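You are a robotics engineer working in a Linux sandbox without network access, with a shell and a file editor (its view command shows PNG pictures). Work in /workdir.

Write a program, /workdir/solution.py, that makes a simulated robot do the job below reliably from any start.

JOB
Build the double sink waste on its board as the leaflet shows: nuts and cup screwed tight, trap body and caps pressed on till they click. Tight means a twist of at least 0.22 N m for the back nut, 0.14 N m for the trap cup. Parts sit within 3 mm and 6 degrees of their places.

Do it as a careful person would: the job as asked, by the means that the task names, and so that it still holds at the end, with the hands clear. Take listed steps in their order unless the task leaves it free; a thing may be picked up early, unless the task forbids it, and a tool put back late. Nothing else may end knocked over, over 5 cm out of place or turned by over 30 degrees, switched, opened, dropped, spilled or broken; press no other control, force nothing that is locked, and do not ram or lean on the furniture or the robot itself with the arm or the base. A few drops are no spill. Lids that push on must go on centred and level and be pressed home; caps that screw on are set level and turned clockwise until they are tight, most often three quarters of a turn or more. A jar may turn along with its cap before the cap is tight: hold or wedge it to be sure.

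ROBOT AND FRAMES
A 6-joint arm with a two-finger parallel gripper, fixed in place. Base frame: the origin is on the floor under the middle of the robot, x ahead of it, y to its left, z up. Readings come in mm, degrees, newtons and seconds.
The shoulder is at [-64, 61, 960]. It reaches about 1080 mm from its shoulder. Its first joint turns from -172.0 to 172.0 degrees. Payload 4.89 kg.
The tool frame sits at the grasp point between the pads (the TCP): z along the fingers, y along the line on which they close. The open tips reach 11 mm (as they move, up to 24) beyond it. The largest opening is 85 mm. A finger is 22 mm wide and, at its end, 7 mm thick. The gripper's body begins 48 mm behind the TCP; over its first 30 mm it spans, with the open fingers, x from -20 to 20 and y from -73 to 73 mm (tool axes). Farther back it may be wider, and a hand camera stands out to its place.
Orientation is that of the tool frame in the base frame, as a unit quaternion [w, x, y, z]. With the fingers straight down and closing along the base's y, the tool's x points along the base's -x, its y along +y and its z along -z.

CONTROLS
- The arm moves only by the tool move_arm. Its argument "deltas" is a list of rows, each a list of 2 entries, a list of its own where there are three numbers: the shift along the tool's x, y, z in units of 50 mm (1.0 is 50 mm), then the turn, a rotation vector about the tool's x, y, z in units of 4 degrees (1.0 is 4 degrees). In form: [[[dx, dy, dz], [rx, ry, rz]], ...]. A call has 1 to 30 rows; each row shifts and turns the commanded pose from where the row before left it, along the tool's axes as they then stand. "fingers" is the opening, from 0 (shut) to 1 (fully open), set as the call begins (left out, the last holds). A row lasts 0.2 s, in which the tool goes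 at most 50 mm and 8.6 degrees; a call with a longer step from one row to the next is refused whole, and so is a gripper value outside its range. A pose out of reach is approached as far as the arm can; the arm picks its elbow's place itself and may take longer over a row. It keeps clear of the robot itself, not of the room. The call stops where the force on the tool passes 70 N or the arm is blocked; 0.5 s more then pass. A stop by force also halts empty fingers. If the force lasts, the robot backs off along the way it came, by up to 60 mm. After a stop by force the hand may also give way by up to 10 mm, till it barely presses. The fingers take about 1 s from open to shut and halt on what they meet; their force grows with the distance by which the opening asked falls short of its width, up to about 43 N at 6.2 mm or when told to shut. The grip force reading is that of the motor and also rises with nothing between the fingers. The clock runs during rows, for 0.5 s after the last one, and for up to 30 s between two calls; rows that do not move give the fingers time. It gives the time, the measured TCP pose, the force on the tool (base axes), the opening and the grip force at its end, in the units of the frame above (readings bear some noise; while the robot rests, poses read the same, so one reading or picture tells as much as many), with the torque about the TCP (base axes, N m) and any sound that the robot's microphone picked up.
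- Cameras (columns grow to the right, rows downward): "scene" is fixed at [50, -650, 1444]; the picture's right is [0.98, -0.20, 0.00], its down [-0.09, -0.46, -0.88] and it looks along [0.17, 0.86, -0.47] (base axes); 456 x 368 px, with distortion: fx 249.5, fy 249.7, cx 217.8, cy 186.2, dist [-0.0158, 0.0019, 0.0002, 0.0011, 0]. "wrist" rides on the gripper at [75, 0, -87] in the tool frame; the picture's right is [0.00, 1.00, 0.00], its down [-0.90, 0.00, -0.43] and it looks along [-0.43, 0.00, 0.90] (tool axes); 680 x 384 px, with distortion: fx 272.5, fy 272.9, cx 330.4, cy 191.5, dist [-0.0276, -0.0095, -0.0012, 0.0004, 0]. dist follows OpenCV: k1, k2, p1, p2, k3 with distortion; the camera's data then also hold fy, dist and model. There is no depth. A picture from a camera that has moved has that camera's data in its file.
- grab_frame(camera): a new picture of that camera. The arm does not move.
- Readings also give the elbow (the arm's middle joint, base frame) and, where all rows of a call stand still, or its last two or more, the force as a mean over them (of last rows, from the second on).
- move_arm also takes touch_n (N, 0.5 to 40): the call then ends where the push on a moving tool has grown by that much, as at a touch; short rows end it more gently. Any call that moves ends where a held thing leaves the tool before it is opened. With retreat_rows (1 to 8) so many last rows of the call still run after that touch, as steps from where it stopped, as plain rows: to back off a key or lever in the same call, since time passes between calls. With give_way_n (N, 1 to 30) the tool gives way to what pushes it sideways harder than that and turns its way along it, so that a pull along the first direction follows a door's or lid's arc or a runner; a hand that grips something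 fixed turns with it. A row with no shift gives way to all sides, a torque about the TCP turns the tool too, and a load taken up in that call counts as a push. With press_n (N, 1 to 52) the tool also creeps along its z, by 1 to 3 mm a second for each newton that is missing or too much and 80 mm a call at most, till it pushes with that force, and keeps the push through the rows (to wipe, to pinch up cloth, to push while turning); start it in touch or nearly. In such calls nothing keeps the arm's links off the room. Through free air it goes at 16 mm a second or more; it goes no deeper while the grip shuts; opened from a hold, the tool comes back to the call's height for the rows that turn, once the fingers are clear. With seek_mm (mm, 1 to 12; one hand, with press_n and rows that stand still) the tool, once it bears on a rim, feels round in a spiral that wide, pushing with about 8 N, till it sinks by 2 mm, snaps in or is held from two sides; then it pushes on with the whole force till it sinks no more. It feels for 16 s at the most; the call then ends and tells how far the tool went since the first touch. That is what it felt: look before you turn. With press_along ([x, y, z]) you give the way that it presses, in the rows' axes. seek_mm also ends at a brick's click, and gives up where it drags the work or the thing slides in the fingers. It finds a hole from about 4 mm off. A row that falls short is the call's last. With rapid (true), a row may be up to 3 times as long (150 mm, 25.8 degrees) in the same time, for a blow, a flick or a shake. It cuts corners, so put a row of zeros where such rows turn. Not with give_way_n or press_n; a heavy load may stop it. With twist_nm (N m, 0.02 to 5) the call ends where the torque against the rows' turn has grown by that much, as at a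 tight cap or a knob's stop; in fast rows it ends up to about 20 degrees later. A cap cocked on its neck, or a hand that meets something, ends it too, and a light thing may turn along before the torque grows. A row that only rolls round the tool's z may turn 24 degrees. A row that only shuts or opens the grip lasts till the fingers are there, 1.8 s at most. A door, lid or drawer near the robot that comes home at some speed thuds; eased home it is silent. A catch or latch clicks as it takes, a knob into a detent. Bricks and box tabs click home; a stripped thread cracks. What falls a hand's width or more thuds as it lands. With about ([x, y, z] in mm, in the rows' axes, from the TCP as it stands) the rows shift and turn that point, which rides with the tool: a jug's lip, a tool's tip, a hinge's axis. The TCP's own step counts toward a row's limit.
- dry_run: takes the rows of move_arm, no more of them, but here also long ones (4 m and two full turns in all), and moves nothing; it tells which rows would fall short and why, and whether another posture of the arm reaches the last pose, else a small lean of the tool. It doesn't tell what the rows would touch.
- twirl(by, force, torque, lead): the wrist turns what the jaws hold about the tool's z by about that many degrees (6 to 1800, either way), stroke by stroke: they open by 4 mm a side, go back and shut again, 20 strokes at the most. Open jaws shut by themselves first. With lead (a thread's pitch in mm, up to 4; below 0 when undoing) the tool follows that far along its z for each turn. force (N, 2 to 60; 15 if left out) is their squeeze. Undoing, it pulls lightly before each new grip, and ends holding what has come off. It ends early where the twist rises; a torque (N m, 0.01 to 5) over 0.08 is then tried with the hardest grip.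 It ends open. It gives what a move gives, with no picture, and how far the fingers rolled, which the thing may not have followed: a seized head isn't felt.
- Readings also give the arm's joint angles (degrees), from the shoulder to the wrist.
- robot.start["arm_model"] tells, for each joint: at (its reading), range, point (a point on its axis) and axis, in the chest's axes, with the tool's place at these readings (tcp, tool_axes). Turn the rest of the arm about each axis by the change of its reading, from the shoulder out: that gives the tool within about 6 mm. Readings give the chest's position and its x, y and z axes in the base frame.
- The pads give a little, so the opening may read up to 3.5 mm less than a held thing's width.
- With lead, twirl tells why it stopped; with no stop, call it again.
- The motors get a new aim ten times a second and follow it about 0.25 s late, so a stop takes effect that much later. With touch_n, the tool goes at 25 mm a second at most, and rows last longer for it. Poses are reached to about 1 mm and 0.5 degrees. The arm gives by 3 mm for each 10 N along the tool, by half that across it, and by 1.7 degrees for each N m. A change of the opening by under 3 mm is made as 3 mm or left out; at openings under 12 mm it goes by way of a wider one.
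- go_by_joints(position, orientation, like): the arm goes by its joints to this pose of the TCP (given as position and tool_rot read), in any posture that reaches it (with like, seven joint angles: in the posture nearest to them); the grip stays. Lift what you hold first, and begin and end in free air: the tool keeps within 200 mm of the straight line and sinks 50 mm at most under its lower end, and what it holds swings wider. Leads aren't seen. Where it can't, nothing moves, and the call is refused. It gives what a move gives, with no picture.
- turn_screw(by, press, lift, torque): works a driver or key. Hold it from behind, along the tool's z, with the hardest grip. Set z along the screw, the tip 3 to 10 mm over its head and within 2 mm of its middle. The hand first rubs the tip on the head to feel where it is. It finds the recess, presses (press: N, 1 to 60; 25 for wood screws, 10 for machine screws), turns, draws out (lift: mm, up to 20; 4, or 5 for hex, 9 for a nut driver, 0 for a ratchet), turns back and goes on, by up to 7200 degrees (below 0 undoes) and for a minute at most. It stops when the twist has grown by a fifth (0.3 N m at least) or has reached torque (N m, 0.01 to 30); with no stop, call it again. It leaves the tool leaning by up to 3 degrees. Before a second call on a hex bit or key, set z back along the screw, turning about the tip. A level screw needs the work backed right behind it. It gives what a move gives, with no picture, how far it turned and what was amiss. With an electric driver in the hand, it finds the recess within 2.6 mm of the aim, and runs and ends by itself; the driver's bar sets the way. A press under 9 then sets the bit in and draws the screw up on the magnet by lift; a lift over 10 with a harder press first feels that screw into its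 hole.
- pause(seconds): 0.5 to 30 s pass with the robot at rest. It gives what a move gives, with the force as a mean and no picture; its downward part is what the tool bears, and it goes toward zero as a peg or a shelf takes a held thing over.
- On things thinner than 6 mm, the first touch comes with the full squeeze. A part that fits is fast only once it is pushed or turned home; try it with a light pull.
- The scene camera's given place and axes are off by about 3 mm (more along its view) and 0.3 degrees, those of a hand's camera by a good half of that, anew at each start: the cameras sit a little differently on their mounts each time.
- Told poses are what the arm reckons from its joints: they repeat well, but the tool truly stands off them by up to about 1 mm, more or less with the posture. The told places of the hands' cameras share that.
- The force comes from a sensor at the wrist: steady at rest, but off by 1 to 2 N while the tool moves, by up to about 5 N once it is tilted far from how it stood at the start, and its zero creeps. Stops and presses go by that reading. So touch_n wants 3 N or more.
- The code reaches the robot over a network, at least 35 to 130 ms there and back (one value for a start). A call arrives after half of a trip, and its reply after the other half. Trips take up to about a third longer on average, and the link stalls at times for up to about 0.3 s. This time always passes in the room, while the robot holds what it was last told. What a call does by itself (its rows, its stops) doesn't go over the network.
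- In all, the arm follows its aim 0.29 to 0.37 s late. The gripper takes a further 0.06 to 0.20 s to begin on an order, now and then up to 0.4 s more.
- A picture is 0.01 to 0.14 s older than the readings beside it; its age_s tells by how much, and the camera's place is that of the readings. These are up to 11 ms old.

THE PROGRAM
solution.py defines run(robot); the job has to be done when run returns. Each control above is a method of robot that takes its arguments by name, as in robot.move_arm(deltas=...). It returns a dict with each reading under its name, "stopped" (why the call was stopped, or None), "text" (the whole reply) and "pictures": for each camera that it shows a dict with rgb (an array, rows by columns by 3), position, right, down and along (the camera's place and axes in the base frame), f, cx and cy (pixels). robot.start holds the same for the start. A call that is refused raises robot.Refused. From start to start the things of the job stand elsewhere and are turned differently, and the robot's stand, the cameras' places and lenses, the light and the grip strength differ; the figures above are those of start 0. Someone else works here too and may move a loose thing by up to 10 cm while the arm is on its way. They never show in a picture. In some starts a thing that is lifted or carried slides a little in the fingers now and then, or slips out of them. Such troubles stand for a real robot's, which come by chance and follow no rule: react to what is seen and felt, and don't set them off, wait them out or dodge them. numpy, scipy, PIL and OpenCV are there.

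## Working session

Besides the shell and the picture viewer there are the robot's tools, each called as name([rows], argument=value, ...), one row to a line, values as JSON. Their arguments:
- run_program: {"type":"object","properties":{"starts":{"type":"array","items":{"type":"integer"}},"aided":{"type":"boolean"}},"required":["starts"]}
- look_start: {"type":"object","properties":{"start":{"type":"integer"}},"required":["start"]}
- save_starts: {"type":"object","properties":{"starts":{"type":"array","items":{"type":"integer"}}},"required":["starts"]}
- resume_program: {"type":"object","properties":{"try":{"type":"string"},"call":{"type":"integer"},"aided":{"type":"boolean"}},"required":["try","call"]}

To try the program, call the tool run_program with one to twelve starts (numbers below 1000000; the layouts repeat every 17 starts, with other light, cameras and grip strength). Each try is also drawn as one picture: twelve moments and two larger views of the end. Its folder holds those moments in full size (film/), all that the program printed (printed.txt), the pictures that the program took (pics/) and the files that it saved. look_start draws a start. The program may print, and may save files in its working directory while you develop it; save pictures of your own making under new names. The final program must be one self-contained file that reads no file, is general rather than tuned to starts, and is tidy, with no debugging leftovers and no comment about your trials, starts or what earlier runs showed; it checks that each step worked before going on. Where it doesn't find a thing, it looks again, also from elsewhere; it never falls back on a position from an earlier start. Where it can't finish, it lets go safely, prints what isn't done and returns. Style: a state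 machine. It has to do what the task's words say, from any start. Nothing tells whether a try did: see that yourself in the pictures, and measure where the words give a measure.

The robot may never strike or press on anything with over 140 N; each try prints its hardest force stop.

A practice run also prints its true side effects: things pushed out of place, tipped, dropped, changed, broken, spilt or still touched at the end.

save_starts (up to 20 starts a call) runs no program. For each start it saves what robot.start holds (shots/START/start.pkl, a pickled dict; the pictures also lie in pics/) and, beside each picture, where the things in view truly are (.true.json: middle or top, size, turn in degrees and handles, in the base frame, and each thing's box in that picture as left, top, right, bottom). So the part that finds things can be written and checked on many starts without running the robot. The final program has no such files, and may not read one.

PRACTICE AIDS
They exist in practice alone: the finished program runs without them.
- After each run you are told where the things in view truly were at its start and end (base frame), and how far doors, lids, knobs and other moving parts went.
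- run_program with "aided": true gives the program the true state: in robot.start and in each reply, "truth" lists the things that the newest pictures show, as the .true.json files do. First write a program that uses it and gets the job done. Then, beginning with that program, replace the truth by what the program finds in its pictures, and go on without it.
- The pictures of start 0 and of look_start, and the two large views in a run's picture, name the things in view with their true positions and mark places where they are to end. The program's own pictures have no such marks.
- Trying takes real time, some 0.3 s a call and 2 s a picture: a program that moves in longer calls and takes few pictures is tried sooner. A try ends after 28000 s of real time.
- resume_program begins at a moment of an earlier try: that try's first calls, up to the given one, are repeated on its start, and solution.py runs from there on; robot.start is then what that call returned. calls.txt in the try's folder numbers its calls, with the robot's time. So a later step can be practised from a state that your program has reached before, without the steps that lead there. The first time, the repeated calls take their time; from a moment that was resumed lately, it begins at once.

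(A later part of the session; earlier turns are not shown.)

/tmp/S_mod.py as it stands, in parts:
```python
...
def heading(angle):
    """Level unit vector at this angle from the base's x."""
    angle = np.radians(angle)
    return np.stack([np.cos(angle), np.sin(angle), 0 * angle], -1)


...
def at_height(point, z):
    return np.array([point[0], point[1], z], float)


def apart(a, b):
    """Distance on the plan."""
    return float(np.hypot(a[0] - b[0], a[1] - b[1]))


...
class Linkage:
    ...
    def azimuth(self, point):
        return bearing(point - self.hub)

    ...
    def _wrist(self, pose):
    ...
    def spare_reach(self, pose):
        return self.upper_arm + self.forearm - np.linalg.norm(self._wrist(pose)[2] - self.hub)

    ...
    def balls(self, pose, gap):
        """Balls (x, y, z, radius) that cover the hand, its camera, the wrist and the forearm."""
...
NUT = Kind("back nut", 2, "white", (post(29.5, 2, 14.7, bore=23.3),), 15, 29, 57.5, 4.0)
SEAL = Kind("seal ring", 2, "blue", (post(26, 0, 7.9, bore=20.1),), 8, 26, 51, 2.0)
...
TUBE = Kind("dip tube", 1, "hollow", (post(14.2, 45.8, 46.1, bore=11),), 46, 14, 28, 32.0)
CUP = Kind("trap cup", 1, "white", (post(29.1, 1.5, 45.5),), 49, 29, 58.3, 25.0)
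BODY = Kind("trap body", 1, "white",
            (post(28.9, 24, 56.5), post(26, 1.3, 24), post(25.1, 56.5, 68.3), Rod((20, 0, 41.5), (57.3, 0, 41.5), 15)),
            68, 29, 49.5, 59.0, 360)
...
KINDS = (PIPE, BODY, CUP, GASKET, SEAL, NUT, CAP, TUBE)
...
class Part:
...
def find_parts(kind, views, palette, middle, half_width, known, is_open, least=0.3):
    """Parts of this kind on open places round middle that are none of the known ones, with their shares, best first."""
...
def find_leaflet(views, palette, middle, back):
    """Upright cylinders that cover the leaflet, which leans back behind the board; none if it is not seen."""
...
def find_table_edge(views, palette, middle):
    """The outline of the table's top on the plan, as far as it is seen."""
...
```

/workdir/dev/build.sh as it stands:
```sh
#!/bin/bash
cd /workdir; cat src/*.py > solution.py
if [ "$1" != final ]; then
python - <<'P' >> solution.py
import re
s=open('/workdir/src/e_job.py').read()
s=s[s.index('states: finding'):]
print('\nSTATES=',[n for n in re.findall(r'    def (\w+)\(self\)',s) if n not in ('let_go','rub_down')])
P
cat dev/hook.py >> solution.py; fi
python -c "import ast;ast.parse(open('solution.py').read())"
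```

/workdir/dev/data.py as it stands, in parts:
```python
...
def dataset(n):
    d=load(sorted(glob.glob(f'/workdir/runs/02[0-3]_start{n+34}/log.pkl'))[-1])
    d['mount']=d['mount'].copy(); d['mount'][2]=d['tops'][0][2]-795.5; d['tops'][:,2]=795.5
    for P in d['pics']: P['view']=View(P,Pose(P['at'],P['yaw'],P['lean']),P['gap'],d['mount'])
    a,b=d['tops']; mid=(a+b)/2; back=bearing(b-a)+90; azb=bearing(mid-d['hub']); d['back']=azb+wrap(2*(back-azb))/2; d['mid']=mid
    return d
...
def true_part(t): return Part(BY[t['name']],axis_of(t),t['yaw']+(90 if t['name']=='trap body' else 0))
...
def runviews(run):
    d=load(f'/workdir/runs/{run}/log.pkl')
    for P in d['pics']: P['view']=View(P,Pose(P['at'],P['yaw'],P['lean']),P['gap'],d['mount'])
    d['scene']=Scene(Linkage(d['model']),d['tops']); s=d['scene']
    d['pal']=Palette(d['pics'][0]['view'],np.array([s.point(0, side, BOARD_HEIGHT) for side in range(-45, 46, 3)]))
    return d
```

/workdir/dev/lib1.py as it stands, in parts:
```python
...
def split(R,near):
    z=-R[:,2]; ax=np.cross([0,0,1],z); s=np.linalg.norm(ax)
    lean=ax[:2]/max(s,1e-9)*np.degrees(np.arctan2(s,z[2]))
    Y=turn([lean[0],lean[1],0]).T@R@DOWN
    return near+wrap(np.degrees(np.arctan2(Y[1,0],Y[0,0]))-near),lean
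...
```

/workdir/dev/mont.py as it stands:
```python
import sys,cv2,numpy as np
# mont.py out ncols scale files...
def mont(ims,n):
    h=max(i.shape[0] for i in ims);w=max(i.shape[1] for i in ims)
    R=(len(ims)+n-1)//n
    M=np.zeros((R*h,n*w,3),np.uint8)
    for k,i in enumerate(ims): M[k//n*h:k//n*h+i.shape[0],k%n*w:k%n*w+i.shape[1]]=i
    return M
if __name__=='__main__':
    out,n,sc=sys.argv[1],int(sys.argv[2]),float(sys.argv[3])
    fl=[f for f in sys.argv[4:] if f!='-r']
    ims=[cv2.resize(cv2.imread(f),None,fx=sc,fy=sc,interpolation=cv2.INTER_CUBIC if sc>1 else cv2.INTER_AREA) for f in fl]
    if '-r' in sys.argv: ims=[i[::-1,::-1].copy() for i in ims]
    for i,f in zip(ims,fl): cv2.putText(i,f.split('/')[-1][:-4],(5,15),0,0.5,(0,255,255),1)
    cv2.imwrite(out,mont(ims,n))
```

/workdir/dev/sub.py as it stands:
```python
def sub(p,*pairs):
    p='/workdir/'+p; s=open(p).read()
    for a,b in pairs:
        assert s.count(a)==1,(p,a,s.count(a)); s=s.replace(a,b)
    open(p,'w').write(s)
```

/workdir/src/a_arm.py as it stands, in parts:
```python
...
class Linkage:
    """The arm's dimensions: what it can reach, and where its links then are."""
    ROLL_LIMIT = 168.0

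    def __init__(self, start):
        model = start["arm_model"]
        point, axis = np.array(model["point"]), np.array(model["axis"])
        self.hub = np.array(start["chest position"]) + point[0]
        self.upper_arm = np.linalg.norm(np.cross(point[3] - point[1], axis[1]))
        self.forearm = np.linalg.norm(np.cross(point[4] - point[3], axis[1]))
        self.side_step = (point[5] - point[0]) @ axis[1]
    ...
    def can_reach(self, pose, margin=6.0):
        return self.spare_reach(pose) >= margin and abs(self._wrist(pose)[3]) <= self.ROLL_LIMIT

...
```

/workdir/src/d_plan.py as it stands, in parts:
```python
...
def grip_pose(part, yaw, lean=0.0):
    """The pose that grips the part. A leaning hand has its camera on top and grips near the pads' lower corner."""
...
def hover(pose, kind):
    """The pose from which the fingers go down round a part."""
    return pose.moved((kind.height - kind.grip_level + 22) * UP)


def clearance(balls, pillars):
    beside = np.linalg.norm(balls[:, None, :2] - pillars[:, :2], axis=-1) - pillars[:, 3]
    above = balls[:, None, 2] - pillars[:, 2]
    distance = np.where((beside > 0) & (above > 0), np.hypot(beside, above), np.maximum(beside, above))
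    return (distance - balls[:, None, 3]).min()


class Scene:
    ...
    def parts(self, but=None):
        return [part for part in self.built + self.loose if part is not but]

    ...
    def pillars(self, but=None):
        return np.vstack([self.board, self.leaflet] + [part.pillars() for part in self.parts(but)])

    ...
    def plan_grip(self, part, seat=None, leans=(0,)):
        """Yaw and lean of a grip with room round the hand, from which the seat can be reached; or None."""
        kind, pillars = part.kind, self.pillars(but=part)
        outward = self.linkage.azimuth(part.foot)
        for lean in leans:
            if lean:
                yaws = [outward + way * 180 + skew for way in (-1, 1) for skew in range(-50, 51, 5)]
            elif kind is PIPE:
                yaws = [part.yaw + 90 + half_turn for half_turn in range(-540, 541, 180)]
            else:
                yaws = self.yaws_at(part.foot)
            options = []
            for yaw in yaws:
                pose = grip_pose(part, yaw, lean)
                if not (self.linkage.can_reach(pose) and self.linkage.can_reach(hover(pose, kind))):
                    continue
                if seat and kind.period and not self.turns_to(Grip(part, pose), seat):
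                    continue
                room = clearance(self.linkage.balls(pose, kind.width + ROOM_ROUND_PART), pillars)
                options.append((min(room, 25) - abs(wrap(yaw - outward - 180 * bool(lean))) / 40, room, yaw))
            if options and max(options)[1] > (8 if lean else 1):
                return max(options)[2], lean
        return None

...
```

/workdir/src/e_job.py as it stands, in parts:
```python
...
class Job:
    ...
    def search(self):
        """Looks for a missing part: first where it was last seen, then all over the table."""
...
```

```bash
cd /workdir && cut -c1-150 runs/031_start53/trace.txt
```

```text
   1  787.2 n1  [659.9, 299.7, 946.2] y-35.2 l0.3 F [-0.5  0.  -0.4] Mz 0.63 g 57.6   
   2  788.0 n1  [659.8, 299.8, 946.2] y-36.3 l0.1 F [-0.5  0.2 -0.4] Mz 1.08 g 57.6   
   3  788.9 n1  [659.8, 299.8, 946.2] y-37.9 l0.1 F [-0.7  0.  -0.7] Mz 1.3 g 58.0   
   4  789.7 n1  [659.7, 299.8, 946.1] y-40.2 l0.3 F [-0.4 -0.3 -0.4] Mz 1.12 g 58.0   
   5  790.5 n1  [659.7, 299.9, 946.1] y-42.9 l0.3 F [-1.   0.1 -0.8] Mz 0.99 g 58.0   
   6  791.3 n1  [659.7, 299.9, 946.1] y-44.8 l0.3 F [-0.3  0.1 -0.8] Mz 0.91 g 58.4   
   7  792.1 n1  [659.7, 300.1, 946.1] y-46.8 l0.3 F [-0.5  0.1 -0.2] Mz 0.83 g 58.4   
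   8  793.0 n1  [660.0, 299.6, 946.1] y-48.9 l0.1 F [-0.5 -1.  -0.3] Mz 0.79 g 58.4   
   9  793.8 n1  [660.0, 299.7, 946.1] y-50.9 l0.1 F [-0.6 -0.2 -0.2] Mz 0.72 g 58.4   
  10  794.6 n1  [659.7, 300.4, 946.0] y-53.3 l0.2 F [-1.6  2.1 -0.3] Mz 0.69 g 58.0   
  11  795.4 n1  [660.4, 299.9, 946.3] y-55.4 l0.2 F [-1.5  0.1 -0.6] Mz 0.56 g 58.0   
  12  796.2 n1  [660.3, 299.8, 946.3] y-57.4 l0.2 F [-0.8 -0.2 -0.5] Mz 0.62 g 58.0   
  13  797.0 n1  [660.1, 300.1, 946.3] y-58.4 l0.2 F [-0.9  0.2 -0.2] Mz 1.03 g 58.0   
  14  797.9 n1  [660.1, 300.0, 946.3] y-60.0 l0.2 F [-0.9 -0.4 -0.4] Mz 1.23 g 58.0   
  15  798.7 n1  [659.8, 300.6, 946.0] y-62.3 l0.4 F [-0.8  1.4 -0.4] Mz 1.2 g 58.0   
  16  799.5 n1  [660.1, 299.8, 946.2] y-64.4 l0.4 F [-1.  -0.2 -0.6] Mz 1.18 g 58.0   
  17  800.3 n1  [660.0, 300.0, 946.1] y-66.7 l0.4 F [-1.   0.1 -0.5] Mz 1.02 g 58.0   
  18  801.1 n1  [659.9, 300.3, 946.1] y-68.6 l0.4 F [-1.   0.8 -0.4] Mz 0.94 g 58.4   
  19  801.9 n1  [659.9, 300.1, 946.1] y-71.0 l0.4 F [-0.7 -0.1 -0.7] Mz 0.84 g 58.4   
  20  802.8 n1  [659.8, 300.2, 946.1] y-73.0 l0.4 F [-0.7  0.1 -0.1] Mz 0.75 g 58.4   
  21  803.6 n1  [659.8, 300.3, 946.1] y-75.0 l0.3 F [-0.8  0.5 -0.5] Mz 0.7 g 58.4   
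  22  804.4 n1  [659.9, 300.3, 946.1] y-77.2 l0.3 F [-0.7  0.2 -0.6] Mz 0.62 g 58.0   
  23  805.2 n1  [659.9, 300.3, 946.1] y-79.4 l0.3 F [-0.6  0.1 -0.6] Mz 0.49 g 58.0   
  24  806.0 n1  [659.6, 300.4, 946.2] y-80.8 l0.4 F [ 0.6  2.9 -0.3] Mz 0.87 g 58.0   
  25  806.9 n1  [660.1, 299.8, 946.2] y-82.3 l0.4 F [-1.2 -0.1 -0.4] Mz 1.14 g 57.6   
  26  807.7 n1  [660.0, 300.1, 946.2] y-84.1 l0.4 F [-1.1 -0.1 -0.9] Mz 1.36 g 57.6   
  27  808.5 n1  [659.9, 300.6, 946.1] y-85.7 l0.4 F [-0.1  0.2 -0.7] Mz 1.54 g 57.6   
  28  809.3 n1  [659.8, 299.3, 946.2] y-88.9 l0.4 F [ 0.9 -0.4 -0.8] Mz 0.97 g 58.0   
  29  810.1 n1  [659.7, 299.6, 946.2] y-90.6 l0.4 F [-0.2  1.1 -1.1] Mz 0.92 g 58.4   
  30  811.0 n1  [659.8, 299.7, 946.1] y-92.8 l0.4 F [ 0.1  0.2 -0.5] Mz 0.86 g 58.4   
  31  811.8 n1  [659.8, 299.8, 946.1] y-94.9 l0.3 F [ 0.   0.3 -1.1] Mz 0.78 g 58.4   
  32  812.6 n1  [659.9, 300.1, 946.0] y-97.0 l0.4 F [-0.1 -0.2 -0.7] Mz 0.69 g 58.4   
  33  813.4 n1  [659.9, 300.2, 946.0] y-99.2 l0.4 F [-0.4  0.3 -0.7] Mz 0.6 g 58.0   
  34  814.2 n1  [660.0, 300.3, 946.1] y-101.6 l0.3 F [ 0.   0.4 -0.4] Mz 0.45 g 57.6   
  35  815.0 n1  [660.0, 300.5, 946.1] y-103.1 l0.3 F [-0.4  1.2 -0.7] Mz 0.78 g 57.6   
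  36  815.9 n1  [659.7, 300.0, 946.1] y-104.2 l0.4 F [ 0.3  1.7 -0.8] Mz 1.08 g 57.2   
  37  816.7 n1  [659.8, 300.1, 946.1] y-106.3 l0.4 F [-0.1  0.4 -0.7] Mz 1.38 g 57.6   
  38  817.5 n1  [659.9, 300.3, 946.1] y-108.2 l0.4 F [ 0.4  0.8 -0.5] Mz 1.13 g 57.6   
  39  818.3 n1  [659.9, 300.3, 946.0] y-110.7 l0.4 F [ 0.3  0.3 -0.4] Mz 1.01 g 58.0   
  40  819.1 n1  [660.0, 300.4, 946.0] y-112.6 l0.4 F [-0.3  0.3 -0.4] Mz 0.95 g 58.4   
  41  820.5 n2  [659.5, 299.6, 946.0] y-114.6 l0.5 F [-0.5  0.6 -0.7] Mz -0.02 g 70.0 {'gap': 70}  
```

```bash
cd /workdir && dev/build.sh
```

```text
(no output)
```

run_program(starts=[51,52,54,55,56,57], aided=true)

```text
start 51: the program ran to its end; ended at 812 s after 406 calls; force stops 0; side effects: none; picture: runs/032_start51/film.png
truly, at the start (base frame, mm): twin pipe middle [774.0, 421.0, 766.0], turned 81.0 degrees; gasket middle [577.0, 579.0, 724.0], turned -27.0 degrees; seal ring middle [516.0, 422.0, 724.0], turned 39.0 degrees; gasket middle [548.0, 332.0, 724.0], turned -91.0 degrees; seal ring middle [528.0, 249.0, 724.0], turned -83.0 degrees; dip tube middle [745.0, 224.0, 743.0], turned -25.0 degrees; back nut middle [597.0, 719.0, 727.0], turned 105.0 degrees; blanking cap middle [572.0, 500.0, 729.0], turned 117.0 degrees; back nut middle [592.0, 93.0, 727.0], turned 155.0 degrees; blanking cap middle [672.0, 143.0, 729.0], turned -117.0 degrees; trap body middle [751.0, 634.0, 754.0], turned -166.0 degrees; trap cup middle [830.0, 121.0, 744.0], turned -150.0 degrees
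truly, at the end (base frame, mm): twin pipe middle [660.0, 400.0, 821.0], turned 90.0 degrees; seal ring middle [661.0, 510.0, 771.0], turned -3.0 degrees; gasket middle [660.0, 290.0, 746.0], turned -79.0 degrees; back nut middle [660.0, 510.0, 757.0], turned 96.0 degrees; blanking cap middle [660.0, 468.0, 855.0], turned 115.0 degrees; back nut middle [660.0, 290.0, 757.0], turned 146.0 degrees; blanking cap middle [660.0, 332.0, 855.0], turned -118.0 degrees; trap body middle [675.0, 400.0, 880.0], turned -91.0 degrees; trap cup middle [660.0, 400.0, 927.0], turned -149.0 degrees; leaflet middle [934.0, 400.0, 853.0], turned -90.0 degrees
pick: the trap body is not where it was
put_on: the part slipped out of the fingers
calls 406 time 812.3 cpu 46

start 52: the program ran to its end; ended at 142 s after 66 calls; force stops 0; side effects: none; picture: runs/032_start52/film.png
truly, at the start (base frame, mm): twin pipe middle [818.0, 317.0, 766.0], turned -84.0 degrees; gasket middle [705.0, 644.0, 724.0], turned -173.0 degrees; seal ring middle [568.0, 660.0, 724.0], turned 21.0 degrees; gasket middle [635.0, 87.0, 724.0], turned -167.0 degrees; seal ring middle [607.0, 176.0, 724.0], turned -151.0 degrees; dip tube middle [612.0, 249.0, 743.0], turned -147.0 degrees; back nut middle [686.0, 565.0, 727.0], turned -86.0 degrees; blanking cap middle [621.0, 426.0, 729.0], turned 112.0 degrees; back nut middle [774.0, 122.0, 727.0], turned -112.0 degrees; blanking cap middle [575.0, 535.0, 729.0], turned -18.0 degrees; trap body middle [818.0, 648.0, 754.0], turned 105.0 degrees; trap cup middle [831.0, 3.0, 744.0], turned 51.0 degrees
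truly, at the end (base frame, mm): twin pipe middle [818.0, 317.0, 766.0], turned -84.0 degrees; gasket middle [705.0, 644.0, 724.0], turned -173.0 degrees; seal ring middle [568.0, 660.0, 724.0], turned 21.0 degrees; gasket middle [635.0, 87.0, 724.0], turned -167.0 degrees; seal ring middle [607.0, 176.0, 724.0], turned -151.0 degrees; dip tube middle [612.0, 249.0, 743.0], turned -147.0 degrees; back nut middle [686.0, 565.0, 727.0], turned -86.0 degrees; blanking cap middle [621.0, 426.0, 729.0], turned 112.0 degrees; back nut middle [774.0, 122.0, 727.0], turned -112.0 degrees; blanking cap middle [575.0, 535.0, 729.0], turned -18.0 degrees; trap body middle [889.0, 671.0, 754.0], turned 102.0 degrees; trap cup middle [831.0, 3.0, 744.0], turned 51.0 degrees; leaflet middle [979.0, 349.0, 853.0], turned -89.0 degrees
pick: the trap body is not where it was
pick: there is no way to grip the trap body
not done: gasket
not done: gasket
not done: back nut
not done: back nut
not done: seal ring
not done: seal ring
not done: twin pipe
not done: blanking cap
not done: blanking cap
not done: trap body
not done: dip tube
not done: trap cup
calls 66 time 141.7 cpu 27

start 54: the program ran to its end; ended at 801 s after 405 calls; force stops 0; side effects: none; picture: runs/032_start54/film.png
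truly, at the start (base frame, mm): twin pipe middle [824.0, 246.0, 766.0], turned -85.0 degrees; gasket middle [588.0, 139.0, 724.0], turned -56.0 degrees; seal ring middle [722.0, 561.0, 724.0], turned 53.0 degrees; gasket middle [805.0, -23.0, 724.0], turned -10.0 degrees; seal ring middle [566.0, 43.0, 724.0], turned -22.0 degrees; dip tube middle [558.0, -56.0, 743.0], turned 33.0 degrees; back nut middle [612.0, 459.0, 727.0], turned -168.0 degrees; blanking cap middle [549.0, 292.0, 729.0], turned 142.0 degrees; back nut middle [790.0, -123.0, 727.0], turned -131.0 degrees; blanking cap middle [605.0, 217.0, 729.0], turned -21.0 degrees; trap body middle [854.0, 478.0, 754.0], turned 54.0 degrees; trap cup middle [666.0, -40.0, 744.0], turned 108.0 degrees
truly, at the end (base frame, mm): twin pipe middle [710.0, 200.0, 821.0], turned -90.0 degrees; gasket middle [710.0, 90.0, 746.0], turned -37.0 degrees; seal ring middle [711.0, 310.0, 771.0], turned 53.0 degrees; gasket middle [710.0, 310.0, 746.0], turned -4.0 degrees; back nut middle [710.0, 90.0, 757.0], turned -176.0 degrees; blanking cap middle [710.0, 132.0, 855.0], turned 142.0 degrees; back nut middle [710.0, 310.0, 757.0], turned -139.0 degrees; blanking cap middle [710.0, 268.0, 855.0], turned -21.0 degrees; trap body middle [724.0, 200.0, 880.0], turned -90.0 degrees; trap cup middle [710.0, 200.0, 927.0], turned 108.0 degrees; leaflet middle [984.0, 200.0, 853.0], turned -90.0 degrees
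pick: the seal ring is not where it was
calls 405 time 800.7 cpu 43

start 55: the program ran to its end; ended at 756 s after 381 calls; force stops 0; side effects: none; picture: runs/032_start55/film.png
truly, at the start (base frame, mm): twin pipe middle [821.0, 256.0, 766.0], turned -90.0 degrees; gasket middle [599.0, 540.0, 724.0], turned -9.0 degrees; seal ring middle [578.0, 245.0, 724.0], turned -29.0 degrees; gasket middle [601.0, 386.0, 724.0], turned 9.0 degrees; seal ring middle [708.0, -73.0, 724.0], turned -69.0 degrees; dip tube middle [800.0, 86.0, 743.0], turned -114.0 degrees; back nut middle [680.0, 606.0, 727.0], turned -90.0 degrees; blanking cap middle [610.0, 148.0, 729.0], turned -60.0 degrees; back nut middle [814.0, -27.0, 727.0], turned -15.0 degrees; blanking cap middle [703.0, 450.0, 729.0], turned -169.0 degrees; trap body middle [786.0, 511.0, 754.0], turned 51.0 degrees; trap cup middle [918.0, -11.0, 744.0], turned 18.0 degrees
truly, at the end (base frame, mm): twin pipe middle [710.0, 250.0, 821.0], turned -90.0 degrees; gasket middle [710.0, 140.0, 746.0], turned 9.0 degrees; seal ring middle [710.0, 360.0, 771.0], turned -76.0 degrees; back nut middle [710.0, 360.0, 757.0], turned -99.0 degrees; blanking cap middle [710.0, 182.0, 855.0], turned -60.0 degrees; back nut middle [710.0, 140.0, 757.0], turned -26.0 degrees; blanking cap middle [710.0, 318.0, 855.0], turned -170.0 degrees; trap body middle [725.0, 250.0, 880.0], turned -91.0 degrees; trap cup middle [710.0, 250.0, 927.0], turned 17.0 degrees; leaflet middle [976.0, 285.0, 853.0], turned -91.0 degrees
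calls 381 time 755.9 cpu 39

start 56: the program ran to its end; ended at 785 s after 390 calls; force stops 0; side effects: none; picture: runs/032_start56/film.png
truly, at the start (base frame, mm): twin pipe middle [724.0, 231.0, 766.0], turned -95.0 degrees; gasket middle [478.0, 422.0, 724.0], turned 94.0 degrees; seal ring middle [512.0, 531.0, 724.0], turned -135.0 degrees; gasket middle [645.0, -105.0, 724.0], turned -113.0 degrees; seal ring middle [471.0, 88.0, 724.0], turned 163.0 degrees; dip tube middle [490.0, 233.0, 743.0], turned 124.0 degrees; back nut middle [602.0, 537.0, 727.0], turned 73.0 degrees; blanking cap middle [446.0, 313.0, 729.0], turned -31.0 degrees; back nut middle [826.0, -60.0, 727.0], turned -135.0 degrees; blanking cap middle [691.0, 25.0, 729.0], turned -9.0 degrees; trap body middle [771.0, 553.0, 754.0], turned -97.0 degrees; trap cup middle [616.0, 7.0, 744.0], turned -133.0 degrees; leaflet middle [884.0, 250.0, 853.0], turned -90.0 degrees
truly, at the end (base frame, mm): twin pipe middle [610.0, 250.0, 821.0], turned -90.0 degrees; gasket middle [610.0, 360.0, 746.0], turned 102.0 degrees; seal ring middle [610.0, 360.0, 771.0], turned -135.0 degrees; gasket middle [610.0, 140.0, 746.0], turned -120.0 degrees; back nut middle [610.0, 140.0, 757.0], turned 63.0 degrees; blanking cap middle [610.0, 182.0, 855.0], turned -32.0 degrees; back nut middle [610.0, 360.0, 757.0], turned -137.0 degrees; blanking cap middle [610.0, 318.0, 855.0], turned -9.0 degrees; trap body middle [624.0, 250.0, 880.0], turned -90.0 degrees; trap cup middle [610.0, 250.0, 927.0], turned -137.0 degrees; leaflet middle [884.0, 250.0, 853.0], turned -90.0 degrees
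pick: the gasket is not where it was
calls 390 time 784.5 cpu 41

start 57: the program ran to its end; ended at 818 s after 413 calls; force stops 0; side effects: none; picture: runs/032_start57/film.png
truly, at the start (base frame, mm): twin pipe middle [605.0, 365.0, 766.0], turned 4.0 degrees; gasket middle [722.0, 536.0, 724.0], turned -109.0 degrees; seal ring middle [448.0, 457.0, 724.0], turned 126.0 degrees; gasket middle [782.0, -51.0, 724.0], turned -37.0 degrees; seal ring middle [507.0, 286.0, 724.0], turned -176.0 degrees; dip tube middle [830.0, 32.0, 743.0], turned -124.0 degrees; back nut middle [782.0, 633.0, 727.0], turned 31.0 degrees; blanking cap middle [505.0, 170.0, 729.0], turned -30.0 degrees; back nut middle [557.0, 86.0, 727.0], turned 178.0 degrees; blanking cap middle [719.0, 185.0, 729.0], turned -27.0 degrees; trap body middle [595.0, 679.0, 754.0], turned 41.0 degrees; trap cup middle [681.0, 65.0, 744.0], turned -126.0 degrees
truly, at the end (base frame, mm): twin pipe middle [610.0, 300.0, 821.0], turned -90.0 degrees; gasket middle [609.0, 410.0, 746.0], turned -105.0 degrees; back nut middle [610.0, 410.0, 757.0], turned 23.0 degrees; blanking cap middle [610.0, 232.0, 855.0], turned -30.0 degrees; back nut middle [610.0, 190.0, 757.0], turned 167.0 degrees; blanking cap middle [610.0, 368.0, 855.0], turned -27.0 degrees; trap body middle [624.0, 300.0, 880.0], turned -90.0 degrees; trap cup middle [610.0, 300.0, 927.0], turned -127.0 degrees; leaflet middle [876.0, 293.0, 853.0], turned -89.0 degrees
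calls 413 time 818.2 cpu 48
```

```bash
cd /workdir; tail -42 runs/032_start52/trace.txt | cut -c1-170; grep -h INHAND runs/032_*/trace.txt | awk '{print}' | python -c "
import sys,re
for l in sys.stdin:
    v=[float(x) for x in re.search(r'\[(.*)\]',l).group(1).split()]
    t=int(l.split('tilt')[1].split()[0])
    if max(map(abs,v))>1.3 or t>1: print(l.strip())
"; grep -n -B14 -A50 'Slipped' runs/032_start51/trace.txt | cut -c1-190
```

```text
  39   66.2 n6  [840.6, 18.4, 1015.1] y1.5 l9.8 F [-0.4  1.1 -0.2] Mz -0.02 g 85.1   
  40 PIC 15 
  41   75.7 n7  [818.0, 315.7, 1015.7] y-22.1 l0.3 F [-0.5  0.9 -0.8] Mz 0.01 g 85.1 {'gap': 85.0}  
  42   81.4 n11 [818.0, 316.6, 912.2] y-22.1 l0.3 F [-0.1  1.2  0.5] Mz 0.02 g 85.1 {'touch_n': 10}  
  43 PIC 16 
  44   84.6 n12 [817.4, 316.5, 911.9] y67.8 l0.2 F [-0.2 -0.2 -0.3] Mz 0.01 g 85.1 {'gap': 85.0}  
  45 PIC 17 
   fit twin pipe [817.6 317.4 719.7] yaw 95.9 share 0.93
  46   91.8 n10 [744.4, 578.3, 911.7] y-4.9 l0.3 F [-0.5  0.4 -1.1] Mz 0.0 g 85.1 {'gap': 85.0}  
  47   93.8 n3  [750.2, 581.9, 888.2] y-4.8 l0.2 F [ 0.6  0.4 -0.7] Mz 0.01 g 85.1 {'touch_n': 10}  
  48 PIC 18 
  49   97.0 n12 [750.3, 582.0, 887.3] y85.1 l0.1 F [ 0.1  1.  -1.5] Mz 0.01 g 85.1 {'gap': 85.0}  
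  50 PIC 19 
   fit trap body [830.5 651.3 719.7] yaw -165.3 share 0.99
== choose  
== pick trap body [830.5 651.3 719.7]
  51  109.9 n28 [828.4, 648.5, 887.8] y-134.9 l24.6 F [ 0.4  0.6 -0.4] Mz 0.01 g 63.3 {'gap': 63.0}  
  52  112.7 n6  [828.0, 648.6, 833.5] y-134.7 l24.7 F [0.6 2.  0.6] Mz -0.03 g 63.3 {'touch_n': 10}  
  53 PIC 20 [877.0, 667.0, 754.0] z[720.0, 788.0] tilt 0 yaw 102.0
   fit trap body [828.5 653.9 719.7] yaw 17.6 share 0.15
!! Setback the trap body is not where it was
== recover trap body [830.5 651.3 719.7]
  54  114.8 n2  [828.0, 648.6, 833.6] y-134.9 l24.7 F [0.7 1.7 0.5] Mz -0.04 g 63.3 {'gap': 63.3}  
  55  115.9 n2  [828.2, 648.5, 849.5] y-134.9 l24.7 F [ 0.8  0.8 -0.2] Mz 0.02 g 63.3   
== choose trap body [830.5 651.3 719.7]
== search  
  56  118.1 n3  [820.7, 641.4, 949.2] y-134.7 l24.9 F [1.  1.2 0. ] Mz 0.02 g 63.3   
  57  121.8 n15 [737.5, 572.3, 949.0] y-19.9 l0.3 F [ 0.3  0.8 -0.2] Mz 0.0 g 85.1 {'gap': 85.0}  
  58 PIC 21 
  59  125.8 n16 [737.5, 572.2, 949.9] y100.1 l0.1 F [ 0.   0.4 -1.1] Mz 0.01 g 85.1 {'gap': 85.0}  
  60 PIC 22 
  61  130.6 n14 [752.6, 553.9, 949.8] y-6.5 l0.1 F [ 0.2  1.  -1.1] Mz 0.01 g 85.1 {'gap': 85.0}  
  62  133.8 n7  [763.2, 562.7, 887.5] y-6.3 l0.1 F [-0.2  0.3 -0.2] Mz 0.03 g 85.1 {'touch_n': 10}  
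  63 PIC 23 
  64  137.0 n12 [763.3, 562.6, 887.7] y83.8 l0.2 F [-0.2  1.2 -1.1] Mz 0.01 g 85.1 {'gap': 85.0}  
  65 PIC 24 
   fit trap body [901.9 673.2 719.7] yaw -168.7 share 1.00
== choose  
== pick trap body [901.9 673.2 719.7]
!! GiveUp there is no way to grip the trap body
== finish trap body [901.9 673.2 719.7]
  66  141.7 n5  [719.7, 526.9, 1058.9] y83.7 l0.2 F [ 0.5  1.1 -1.7] Mz 0.01 g 85.1   
INHAND trap body tool xyz [-0.5 -1.4 -0.2] tilt 0 yaw 0.1
309- 217 PIC 38 [516.0, 422.0, 724.0] z[720.0, 728.0] tilt 0 yaw 39.0 | [660.0, 291.0, 771.0] z[767.0, 775.0] tilt 0 yaw -83.0
310-   fit seal ring [514.7 421.6 719.3] yaw 0.0 share 0.88
311-   -> locate 0.79 [514.7 421.6 719.3]
312- 218  454.8 n1  [515.0, 421.8, 760.9] y40.2 l0.3 F [ 0.  -0.2  0.2] Mz 0.03 g 64.7   
313- 219  456.5 n5  [514.9, 421.7, 742.7] y40.2 l0.3 F [ 0.3 -0.2  0.4] Mz 0.03 g 64.7 {'touch_n': 6.0}  
314-   lower slack [-0.21, -0.16, -0.43] err [0.16, 0.1, 0.34] False
315- 220 PIC 39 [516.0, 422.0, 724.0] z[720.0, 728.0] tilt 0 yaw 39.0 | [660.0, 291.0, 771.0] z[767.0, 775.0] tilt 0 yaw -83.0
316-   fit seal ring [515.1 421.5 719.3] yaw -0.0 share 0.74
317-   -> locate 0.41 [515.1 421.5 719.3]
318- 221  458.8 n2  [515.3, 421.9, 742.6] y40.2 l0.2 F [ 0.3 -0.2  0.4] Mz 0.02 g 51.2 {'gap': 0}  
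319- 222  459.9 n2  [514.9, 421.8, 767.7] y40.2 l0.2 F [ 0.  -0.4 -0.2] Mz 0.01 g 51.2   
320-== put_on seal ring [515.1 421.6 719.3]
321- 223  461.3 n3  [514.7, 421.6, 838.0] y40.2 l0.2 F [ 0.  -0.1 -0.1] Mz 0.0 g 51.2   
322- 224  462.9 n6  [623.5, 487.6, 837.7] y40.2 l0.3 F [-0.3 -0.4  0.2] Mz 0.01 g 10.1  row 5: the held thing left the tool 
323:!! Slipped the part slipped out of the fingers
324-== recover seal ring [515.1 421.6 719.3]
325- 225  465.1 n2  [623.4, 487.7, 837.9] y40.2 l0.3 F [-0.2 -0.5  0.2] Mz 0.01 g 64.7 {'gap': 64.5}  
326- 226  466.0 n1  [623.5, 487.9, 849.6] y40.2 l0.3 F [ 0.  -0.2  0.4] Mz 0.02 g 64.7   
327-== choose seal ring [515.1 421.6 719.3]
328-== search  
329- 227  467.8 n3  [623.1, 487.6, 949.8] y40.2 l0.3 F [-0.1 -0.1  0. ] Mz 0.02 g 64.7   
330- 228  470.1 n8  [515.7, 421.7, 949.6] y-17.2 l0.1 F [ 0.2 -0.2  0. ] Mz 0.02 g 85.1 {'gap': 85.0}  
331- 229 PIC 40 
332- 230  474.2 n16 [515.7, 421.9, 949.5] y102.7 l0.3 F [ 0.  -0.2  0.1] Mz 0.02 g 85.1 {'gap': 85.0}  
333- 231 PIC 41 
334-== choose  
335-== pick seal ring [550.8 460.3 719.3]
336- 232  477.8 n8  [550.5, 460.0, 949.7] y41.5 l0.1 F [-0.2 -0.5  0.1] Mz 0.02 g 64.4 {'gap': 64.5}  
337- 233  485.7 n18 [550.7, 460.0, 771.3] y41.6 l0.3 F [-0.2  0.   0.2] Mz 0.03 g 64.4 {'touch_n': 10}  
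338- 234 PIC 42 [551.0, 460.0, 724.0] z[720.0, 728.0] tilt 0 yaw -3.0 | [660.0, 291.0, 771.0] z[767.0, 775.0] tilt 0 yaw -83.0
339-   fit seal ring [550.3 460.3 719.3] yaw -0.0 share 0.85
340-   -> locate 0.5 [550.3 460.3 719.3]
341- 235  486.7 n1  [549.9, 459.6, 761.0] y41.6 l0.3 F [ 0.  -0.5  0.3] Mz 0.03 g 64.4   
342- 236  488.5 n5  [550.9, 461.0, 742.2] y41.6 l0.3 F [ 0.  -0.2  0.4] Mz 0.04 g 64.4 {'touch_n': 6.0}  
343-   lower slack [0.3, 0.58, -0.51] err [0.62, 0.68, -0.16] False
344- 237 PIC 43 [551.0, 460.0, 724.0] z[720.0, 728.0] tilt 0 yaw -3.0 | [660.0, 291.0, 771.0] z[767.0, 775.0] tilt 0 yaw -83.0
345-   fit seal ring [550.  460.4 719.3] yaw -0.0 share 0.81
346-   -> locate 0.26 [550.  460.4 719.3]
347- 238  490.8 n2  [550.9, 461.0, 742.4] y41.6 l0.2 F [-0.1  0.   0.5] Mz 0.03 g 50.7 {'gap': 0}  
348- 239  491.9 n2  [550.7, 460.7, 767.9] y41.6 l0.2 F [-0.2  0.  -0.3] Mz 0.02 g 50.7   
349-== put_on seal ring [550.1 460.3 719.3]
350- 240  493.2 n3  [550.5, 460.7, 838.2] y41.6 l0.2 F [-0.3 -0.1 -0.3] Mz 0.01 g 50.7   
351- 241  494.9 n5  [660.5, 510.9, 837.6] y41.6 l0.1 F [-0.1 -0.5 -0.1] Mz 0.02 g 50.7   
352- 242  496.2 n3  [660.3, 510.9, 828.0] y41.6 l0.1 F [-0.4  0.   0. ] Mz 0.03 g 50.7   
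353- 243 PIC 44 [660.0, 510.0, 809.0] z[805.0, 813.0] tilt 0 yaw -3.0 | [660.0, 291.0, 771.0] z[767.0, 775.0] tilt 0 yaw -83.0
354-   INHAND seal ring tool xyz [-0.2 -0.5 -0.1] tilt 0 yaw 
355- 244  498.5 n16 [660.3, 511.0, 814.4] y41.6 l0.0 F [ 0.1  0.1 -0.3] Mz 0.03 g 50.7 {'touch_n': 5} row 8: TOUCH 
356-   lower slack [-0.09, -0.27, -0.48] err [0.11, 0.44, 29.0] True
357- 245  517.2 n3  [659.1, 510.1, 789.1] y41.0 l0.9 F [ 0.2 -0.5  6.7] Mz 0.03 g 51.2 {'press_n': 8, 'seek_mm': 5}  {'the tool went since the first touch': [-0.9, -0.9, -0.4]}
358- 246  519.0 n2  [659.2, 510.1, 789.1] y40.9 l0.8 F [ 0.1 -0.2  0.2] Mz 0.03 g 61.9 {'gap': 62.5}  
359- 247  520.1 n2  [655.7, 508.2, 808.0] y41.0 l0.5 F [-0.1 -0.2 -0.1] Mz 0.01 g 62.4   
360-== check seal ring [550.1 460.3 719.3]
361- 248  521.6 n1  [660.0, 509.3, 807.8] y41.0 l0.5 F [ 0.  -0.3  0.2] Mz 0.02 g 43.1 {'gap': 43}  
362- 249  522.8 n2  [659.3, 510.3, 801.2] y41.5 l0.5 F [-0.1  0.1  0.5] Mz 0.03 g 43.1 {'touch_n': 5}  
363-   lower slack [-0.48, 0.48, 0.16] err [-0.1, 0.4, -0.53] False
364- 250  524.6 n6  [659.7, 509.5, 796.8] y41.4 l0.5 F [-0.3 -0.2  1.4] Mz 0.03 g 43.1 {'touch_n': 4} row 6: TOUCH 
365-   lower slack [-0.31, 0.06, 0.55] err [0.3, -0.4, 5.07] True
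366- 251  527.3 n10 [659.7, 509.7, 796.4] y41.5 l0.6 F [-2.8 -1.7 10.8] Mz 0.04 g 44.0 {'press_n': 12.0}  
367-   -> feel_top 773.98 
368- 252  528.6 n3  [659.7, 509.9, 828.9] y41.4 l0.5 F [-0.2 -0.2  0.3] Mz 0.01 g 43.1   
369-== choose seal ring [550.1 460.3 719.3]
370-== pick twin pipe [774.1 421.1 719.3]
371- 253  530.1 n1  [659.1, 509.7, 856.3] y41.4 l0.5 F [ 0.  -0.2 -0.2] Mz 0.01 g 43.1   
372- 254  532.2 n7  [774.4, 419.7, 855.5] y-9.5 l0.4 F [-0.3 -0.3  0. ] Mz 0.02 g 52.4 {'gap': 52.5}  
373- 255  533.1 n1  [774.0, 421.9, 856.6] y-9.4 l0.3 F [-0.1 -0.2  0.4] Mz 0.02 g 52.4 {'touch_n': 10}  
```

```bash
cd /workdir && cat > /tmp/t4.py <<'E'
import sys,time; sys.path.insert(0,'/workdir/dev')
from data import *
d=runviews('032_start52'); L=d['scene'].linkage; sc=d['scene']
print(vars(L)); print(d['model']['arm_model']['range'])
for k in (BODY,CUP,NUT,SEAL,TUBE):
    s=''
    for lean in (0,20,40,50,55,60,65,70,75,80):
        r=800
        while L.spare_reach(grip_pose(Part(k,at_height(L.hub+r*heading(30),720)),210,lean))>3: r+=2
        p=grip_pose(Part(k,at_height(L.hub+r*heading(30),720)),210,lean); b=L.balls(p,k.width+13)
        s+=f' {lean}:{r}({(b[:,2]-b[:,3]).min()-720:.0f})'
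    print(k.name,s)
for n in range(17):
    d=dataset(n); D=sorted([(apart(true_part(t).foot,L.hub),t['name']) for t in d['things'] if t['name']!='leaflet'])[::-1]
    print(n,[(int(a),b.split()[-1]) for a,b in D[:4]])
E
export OMP_NUM_THREADS=1 OPENBLAS_NUM_THREADS=1; python /tmp/t4.py; grep -h -A1 -B3 "not where it was" runs/03*/trace.txt runs/028*/trace.txt | grep -E "PIC|==" | cut -c1-160
```

```text
{'hub': array([ 60.1,  -0.2, 960. ]), 'upper_arm': np.float64(425.02965850186075), 'forearm': np.float64(391.98692275379017), 'side_step': np.float64(134.01460999999998), 'wrist': np.float64(99.98440000000005), 'hand': np.float64(242.04049999999998)}
[[-170.0, 170.0], [-95.0, 112.0], [0.0, 0.0], [2.0, 164.0], [-66.0, 273.0], [-170.0, 170.0], [-175.0, 175.0]]
trap body  0:920(61) 20:1004(62) 40:1064(62) 50:1082(62) 55:1088(62) 60:1090(48) 65:1090(24) 70:1086(-0) 75:1080(-25) 80:1070(-49)
trap cup  0:924(28) 20:1004(29) 40:1060(29) 50:1076(28) 55:1080(28) 60:1082(13) 65:1080(-11) 70:1076(-35) 75:1068(-59) 80:1058(-83)
back nut  0:924(7) 20:1004(8) 40:1058(8) 50:1074(7) 55:1078(7) 60:1078(-8) 65:1076(-32) 70:1070(-56) 75:1062(-80) 80:1052(-104)
seal ring  0:924(4) 20:1004(5) 40:1060(5) 50:1074(5) 55:1078(5) 60:1078(-9) 65:1076(-33) 70:1072(-57) 75:1062(-82) 80:1052(-106)
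dip tube  0:922(33) 20:1006(34) 40:1064(34) 50:1082(34) 55:1086(34) 60:1088(22) 65:1086(-2) 70:1082(-26) 75:1076(-51) 80:1066(-75)
0 [(944, 'body'), (897, 'nut'), (828, 'pipe'), (779, 'cup')]
1 [(1010, 'body'), (911, 'gasket'), (843, 'nut'), (832, 'ring')]
2 [(936, 'body'), (807, 'pipe'), (800, 'gasket'), (747, 'ring')]
3 [(932, 'body'), (867, 'ring'), (802, 'pipe'), (745, 'gasket')]
4 [(891, 'body'), (867, 'nut'), (857, 'cup'), (802, 'pipe')]
5 [(890, 'body'), (768, 'nut'), (763, 'nut'), (703, 'pipe')]
6 [(960, 'nut'), (861, 'body'), (851, 'gasket'), (770, 'tube')]
7 [(1026, 'body'), (934, 'ring'), (905, 'pipe'), (867, 'nut')]
8 [(945, 'body'), (864, 'nut'), (812, 'pipe'), (769, 'nut')]
9 [(816, 'nut'), (814, 'cup'), (786, 'ring'), (774, 'pipe')]
10 [(1068, 'body'), (1021, 'gasket'), (925, 'nut'), (871, 'pipe')]
11 [(1053, 'body'), (872, 'gasket'), (860, 'nut'), (853, 'pipe')]
12 [(1017, 'nut'), (1006, 'ring'), (957, 'body'), (908, 'pipe')]
13 [(929, 'nut'), (825, 'gasket'), (786, 'pipe'), (760, 'ring')]
14 [(904, 'body'), (855, 'nut'), (795, 'pipe'), (787, 'cap')]
15 [(938, 'body'), (859, 'gasket'), (855, 'ring'), (755, 'nut')]
16 [(997, 'nut'), (885, 'ring'), (832, 'ring'), (817, 'pipe')]
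  49 PIC 18 [691.0, 624.0, 754.0] z[720.0, 788.0] tilt 0 yaw -171.0
== recover trap body [746.1 647.9 719.3]
  53 PIC 20 [877.0, 667.0, 754.0] z[720.0, 788.0] tilt 0 yaw 102.0
== recover trap body [830.5 651.3 719.7]
 206 PIC 34 [722.0, 561.0, 724.0] z[720.0, 728.0] tilt 0 yaw 53.0 | [611.0, 10.0, 724.0] z[720.0, 728.0] tilt 0 yaw -22.0
== recover seal ring [566.6  42.9 720.3]
  55 PIC 21 [558.0, 459.0, 724.0] z[720.0, 728.0] tilt 0 yaw 94.0 | [645.0, -105.0, 724.0] z[720.0, 728.0] tilt 0 yaw -113.0
== recover gasket [478.3 421.8 719.8]
 315 PIC 52 [823.0, 264.0, 758.0] z[708.0, 808.0] tilt 90 yaw 18.0
== recover trap body [766.8 205.1 719.3]
  94 PIC 28 [762.0, 634.0, 724.0] z[720.0, 728.0] tilt 0 yaw -174.0 | [710.0, 240.0, 746.0] z[742.0, 750.0] tilt 0 yaw -159.0
== recover gasket [703.9 643.9 719.9]
```

```bash
cd /workdir && cat > /tmp/t4.py <<'E'
import sys,time; sys.path.insert(0,'/workdir/dev')
from data import *
d=runviews('032_start52'); L=d['scene'].linkage; sc=d['scene']; pal=d['pal']
V=[P['view'] for P in d['pics'][9:16]]+[d['pics'][0]['view']]
sc.leaflet=find_leaflet(V,pal,sc.middle,sc.back); sc.edge=find_table_edge(V,pal,sc.middle)
for k in KINDS[:1]+KINDS[2:]: sc.loose+=[p for p,q in find_parts(k,V,pal,sc.middle,560,sc.parts(),sc.is_open)[:k.count]]
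b=Part(BODY,np.array([901.9,673.2,719.7]),-168.7); out=L.azimuth(b.foot)
for lean in (45,50,55,60):
  for way in(-1,1):
    for skew in range(-20,21,5):
        p=grip_pose(b,out+way*180+skew,lean); r=L._wrist(p)[3]
        if abs(r)<176: print(lean,way,skew,'spare %.0f %.0f roll %.0f'%(L.spare_reach(p),L.spare_reach(hover(p,BODY)),r),'room %.0f'%clearance(L.balls(p,63),sc.pillars()),[ (q.kind.name,round(clearance(L.balls(p,63),q.pillars()))) for q in sc.parts() if clearance(L.balls(p,63),q.pillars())<10])
E
export OMP_NUM_THREADS=1 OPENBLAS_NUM_THREADS=1; python /tmp/t4.py
```

```text
45 -1 0 spare -1 0 roll 174 room 34 []
45 -1 5 spare -1 0 roll 170 room 30 []
45 -1 10 spare -3 -1 roll 165 room 27 []
45 -1 15 spare -5 -4 roll 161 room 25 []
45 -1 20 spare -9 -7 roll 156 room 24 []
45 1 -20 spare -14 -12 roll -169 room 44 []
45 1 -15 spare -9 -7 roll -173 room 44 []
50 -1 0 spare 6 9 roll 174 room 19 []
50 -1 5 spare 6 9 roll 170 room 18 []
50 -1 10 spare 5 7 roll 166 room 16 []
50 -1 15 spare 2 5 roll 162 room 16 []
50 -1 20 spare -2 1 roll 157 room 13 []
50 1 -20 spare -7 -5 roll -170 room 21 []
50 1 -15 spare -2 1 roll -174 room 21 []
55 -1 0 spare 11 15 roll 175 room -4 [('waste', -4), ('twin pipe', 6)]
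55 -1 5 spare 11 15 roll 171 room -2 [('waste', -2), ('twin pipe', 1)]
55 -1 10 spare 10 13 roll 167 room -2 [('waste', 3), ('twin pipe', -2)]
55 -1 15 spare 7 10 roll 163 room -6 [('waste', 8), ('twin pipe', -6)]
55 -1 20 spare 3 6 roll 159 room -11 [('waste', 10), ('twin pipe', -11)]
55 1 -20 spare -3 0 roll -171 room -3 [('waste', -3)]
55 1 -15 spare 3 6 roll -174 room -3 [('waste', -3)]
60 -1 0 spare 14 18 roll 175 room -27 [('waste', -27), ('twin pipe', -6)]
60 -1 5 spare 14 18 roll 172 room -25 [('waste', -25), ('twin pipe', -13)]
60 -1 10 spare 12 16 roll 169 room -18 [('waste', -18), ('twin pipe', -16)]
60 -1 15 spare 9 13 roll 165 room -26 [('waste', -17), ('twin pipe', -26)]
60 -1 20 spare 4 8 roll 161 room -35 [('waste', -15), ('twin pipe', -35)]
60 1 -20 spare -2 2 roll -172 room -26 [('waste', -26)]
60 1 -15 spare 4 9 roll -175 room -27 [('waste', -27)]
```

```bash
cd /workdir && python - <<'E'
import sys; sys.path.insert(0,'dev')
from sub import sub
sub('src/a_arm.py',('ROLL_LIMIT = 168.0','ROLL_LIMIT = 170.0'))
sub('src/d_plan.py',('''                if not (self.linkage.can_reach(pose) and self.linkage.can_reach(hover(pose, kind))):''',
'''                if not all(self.linkage.can_reach(stop, 6 if lean < 45 else 2) for stop in (pose, hover(pose, kind))):'''))
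E
dev/build.sh
```

```text
(no output)
```

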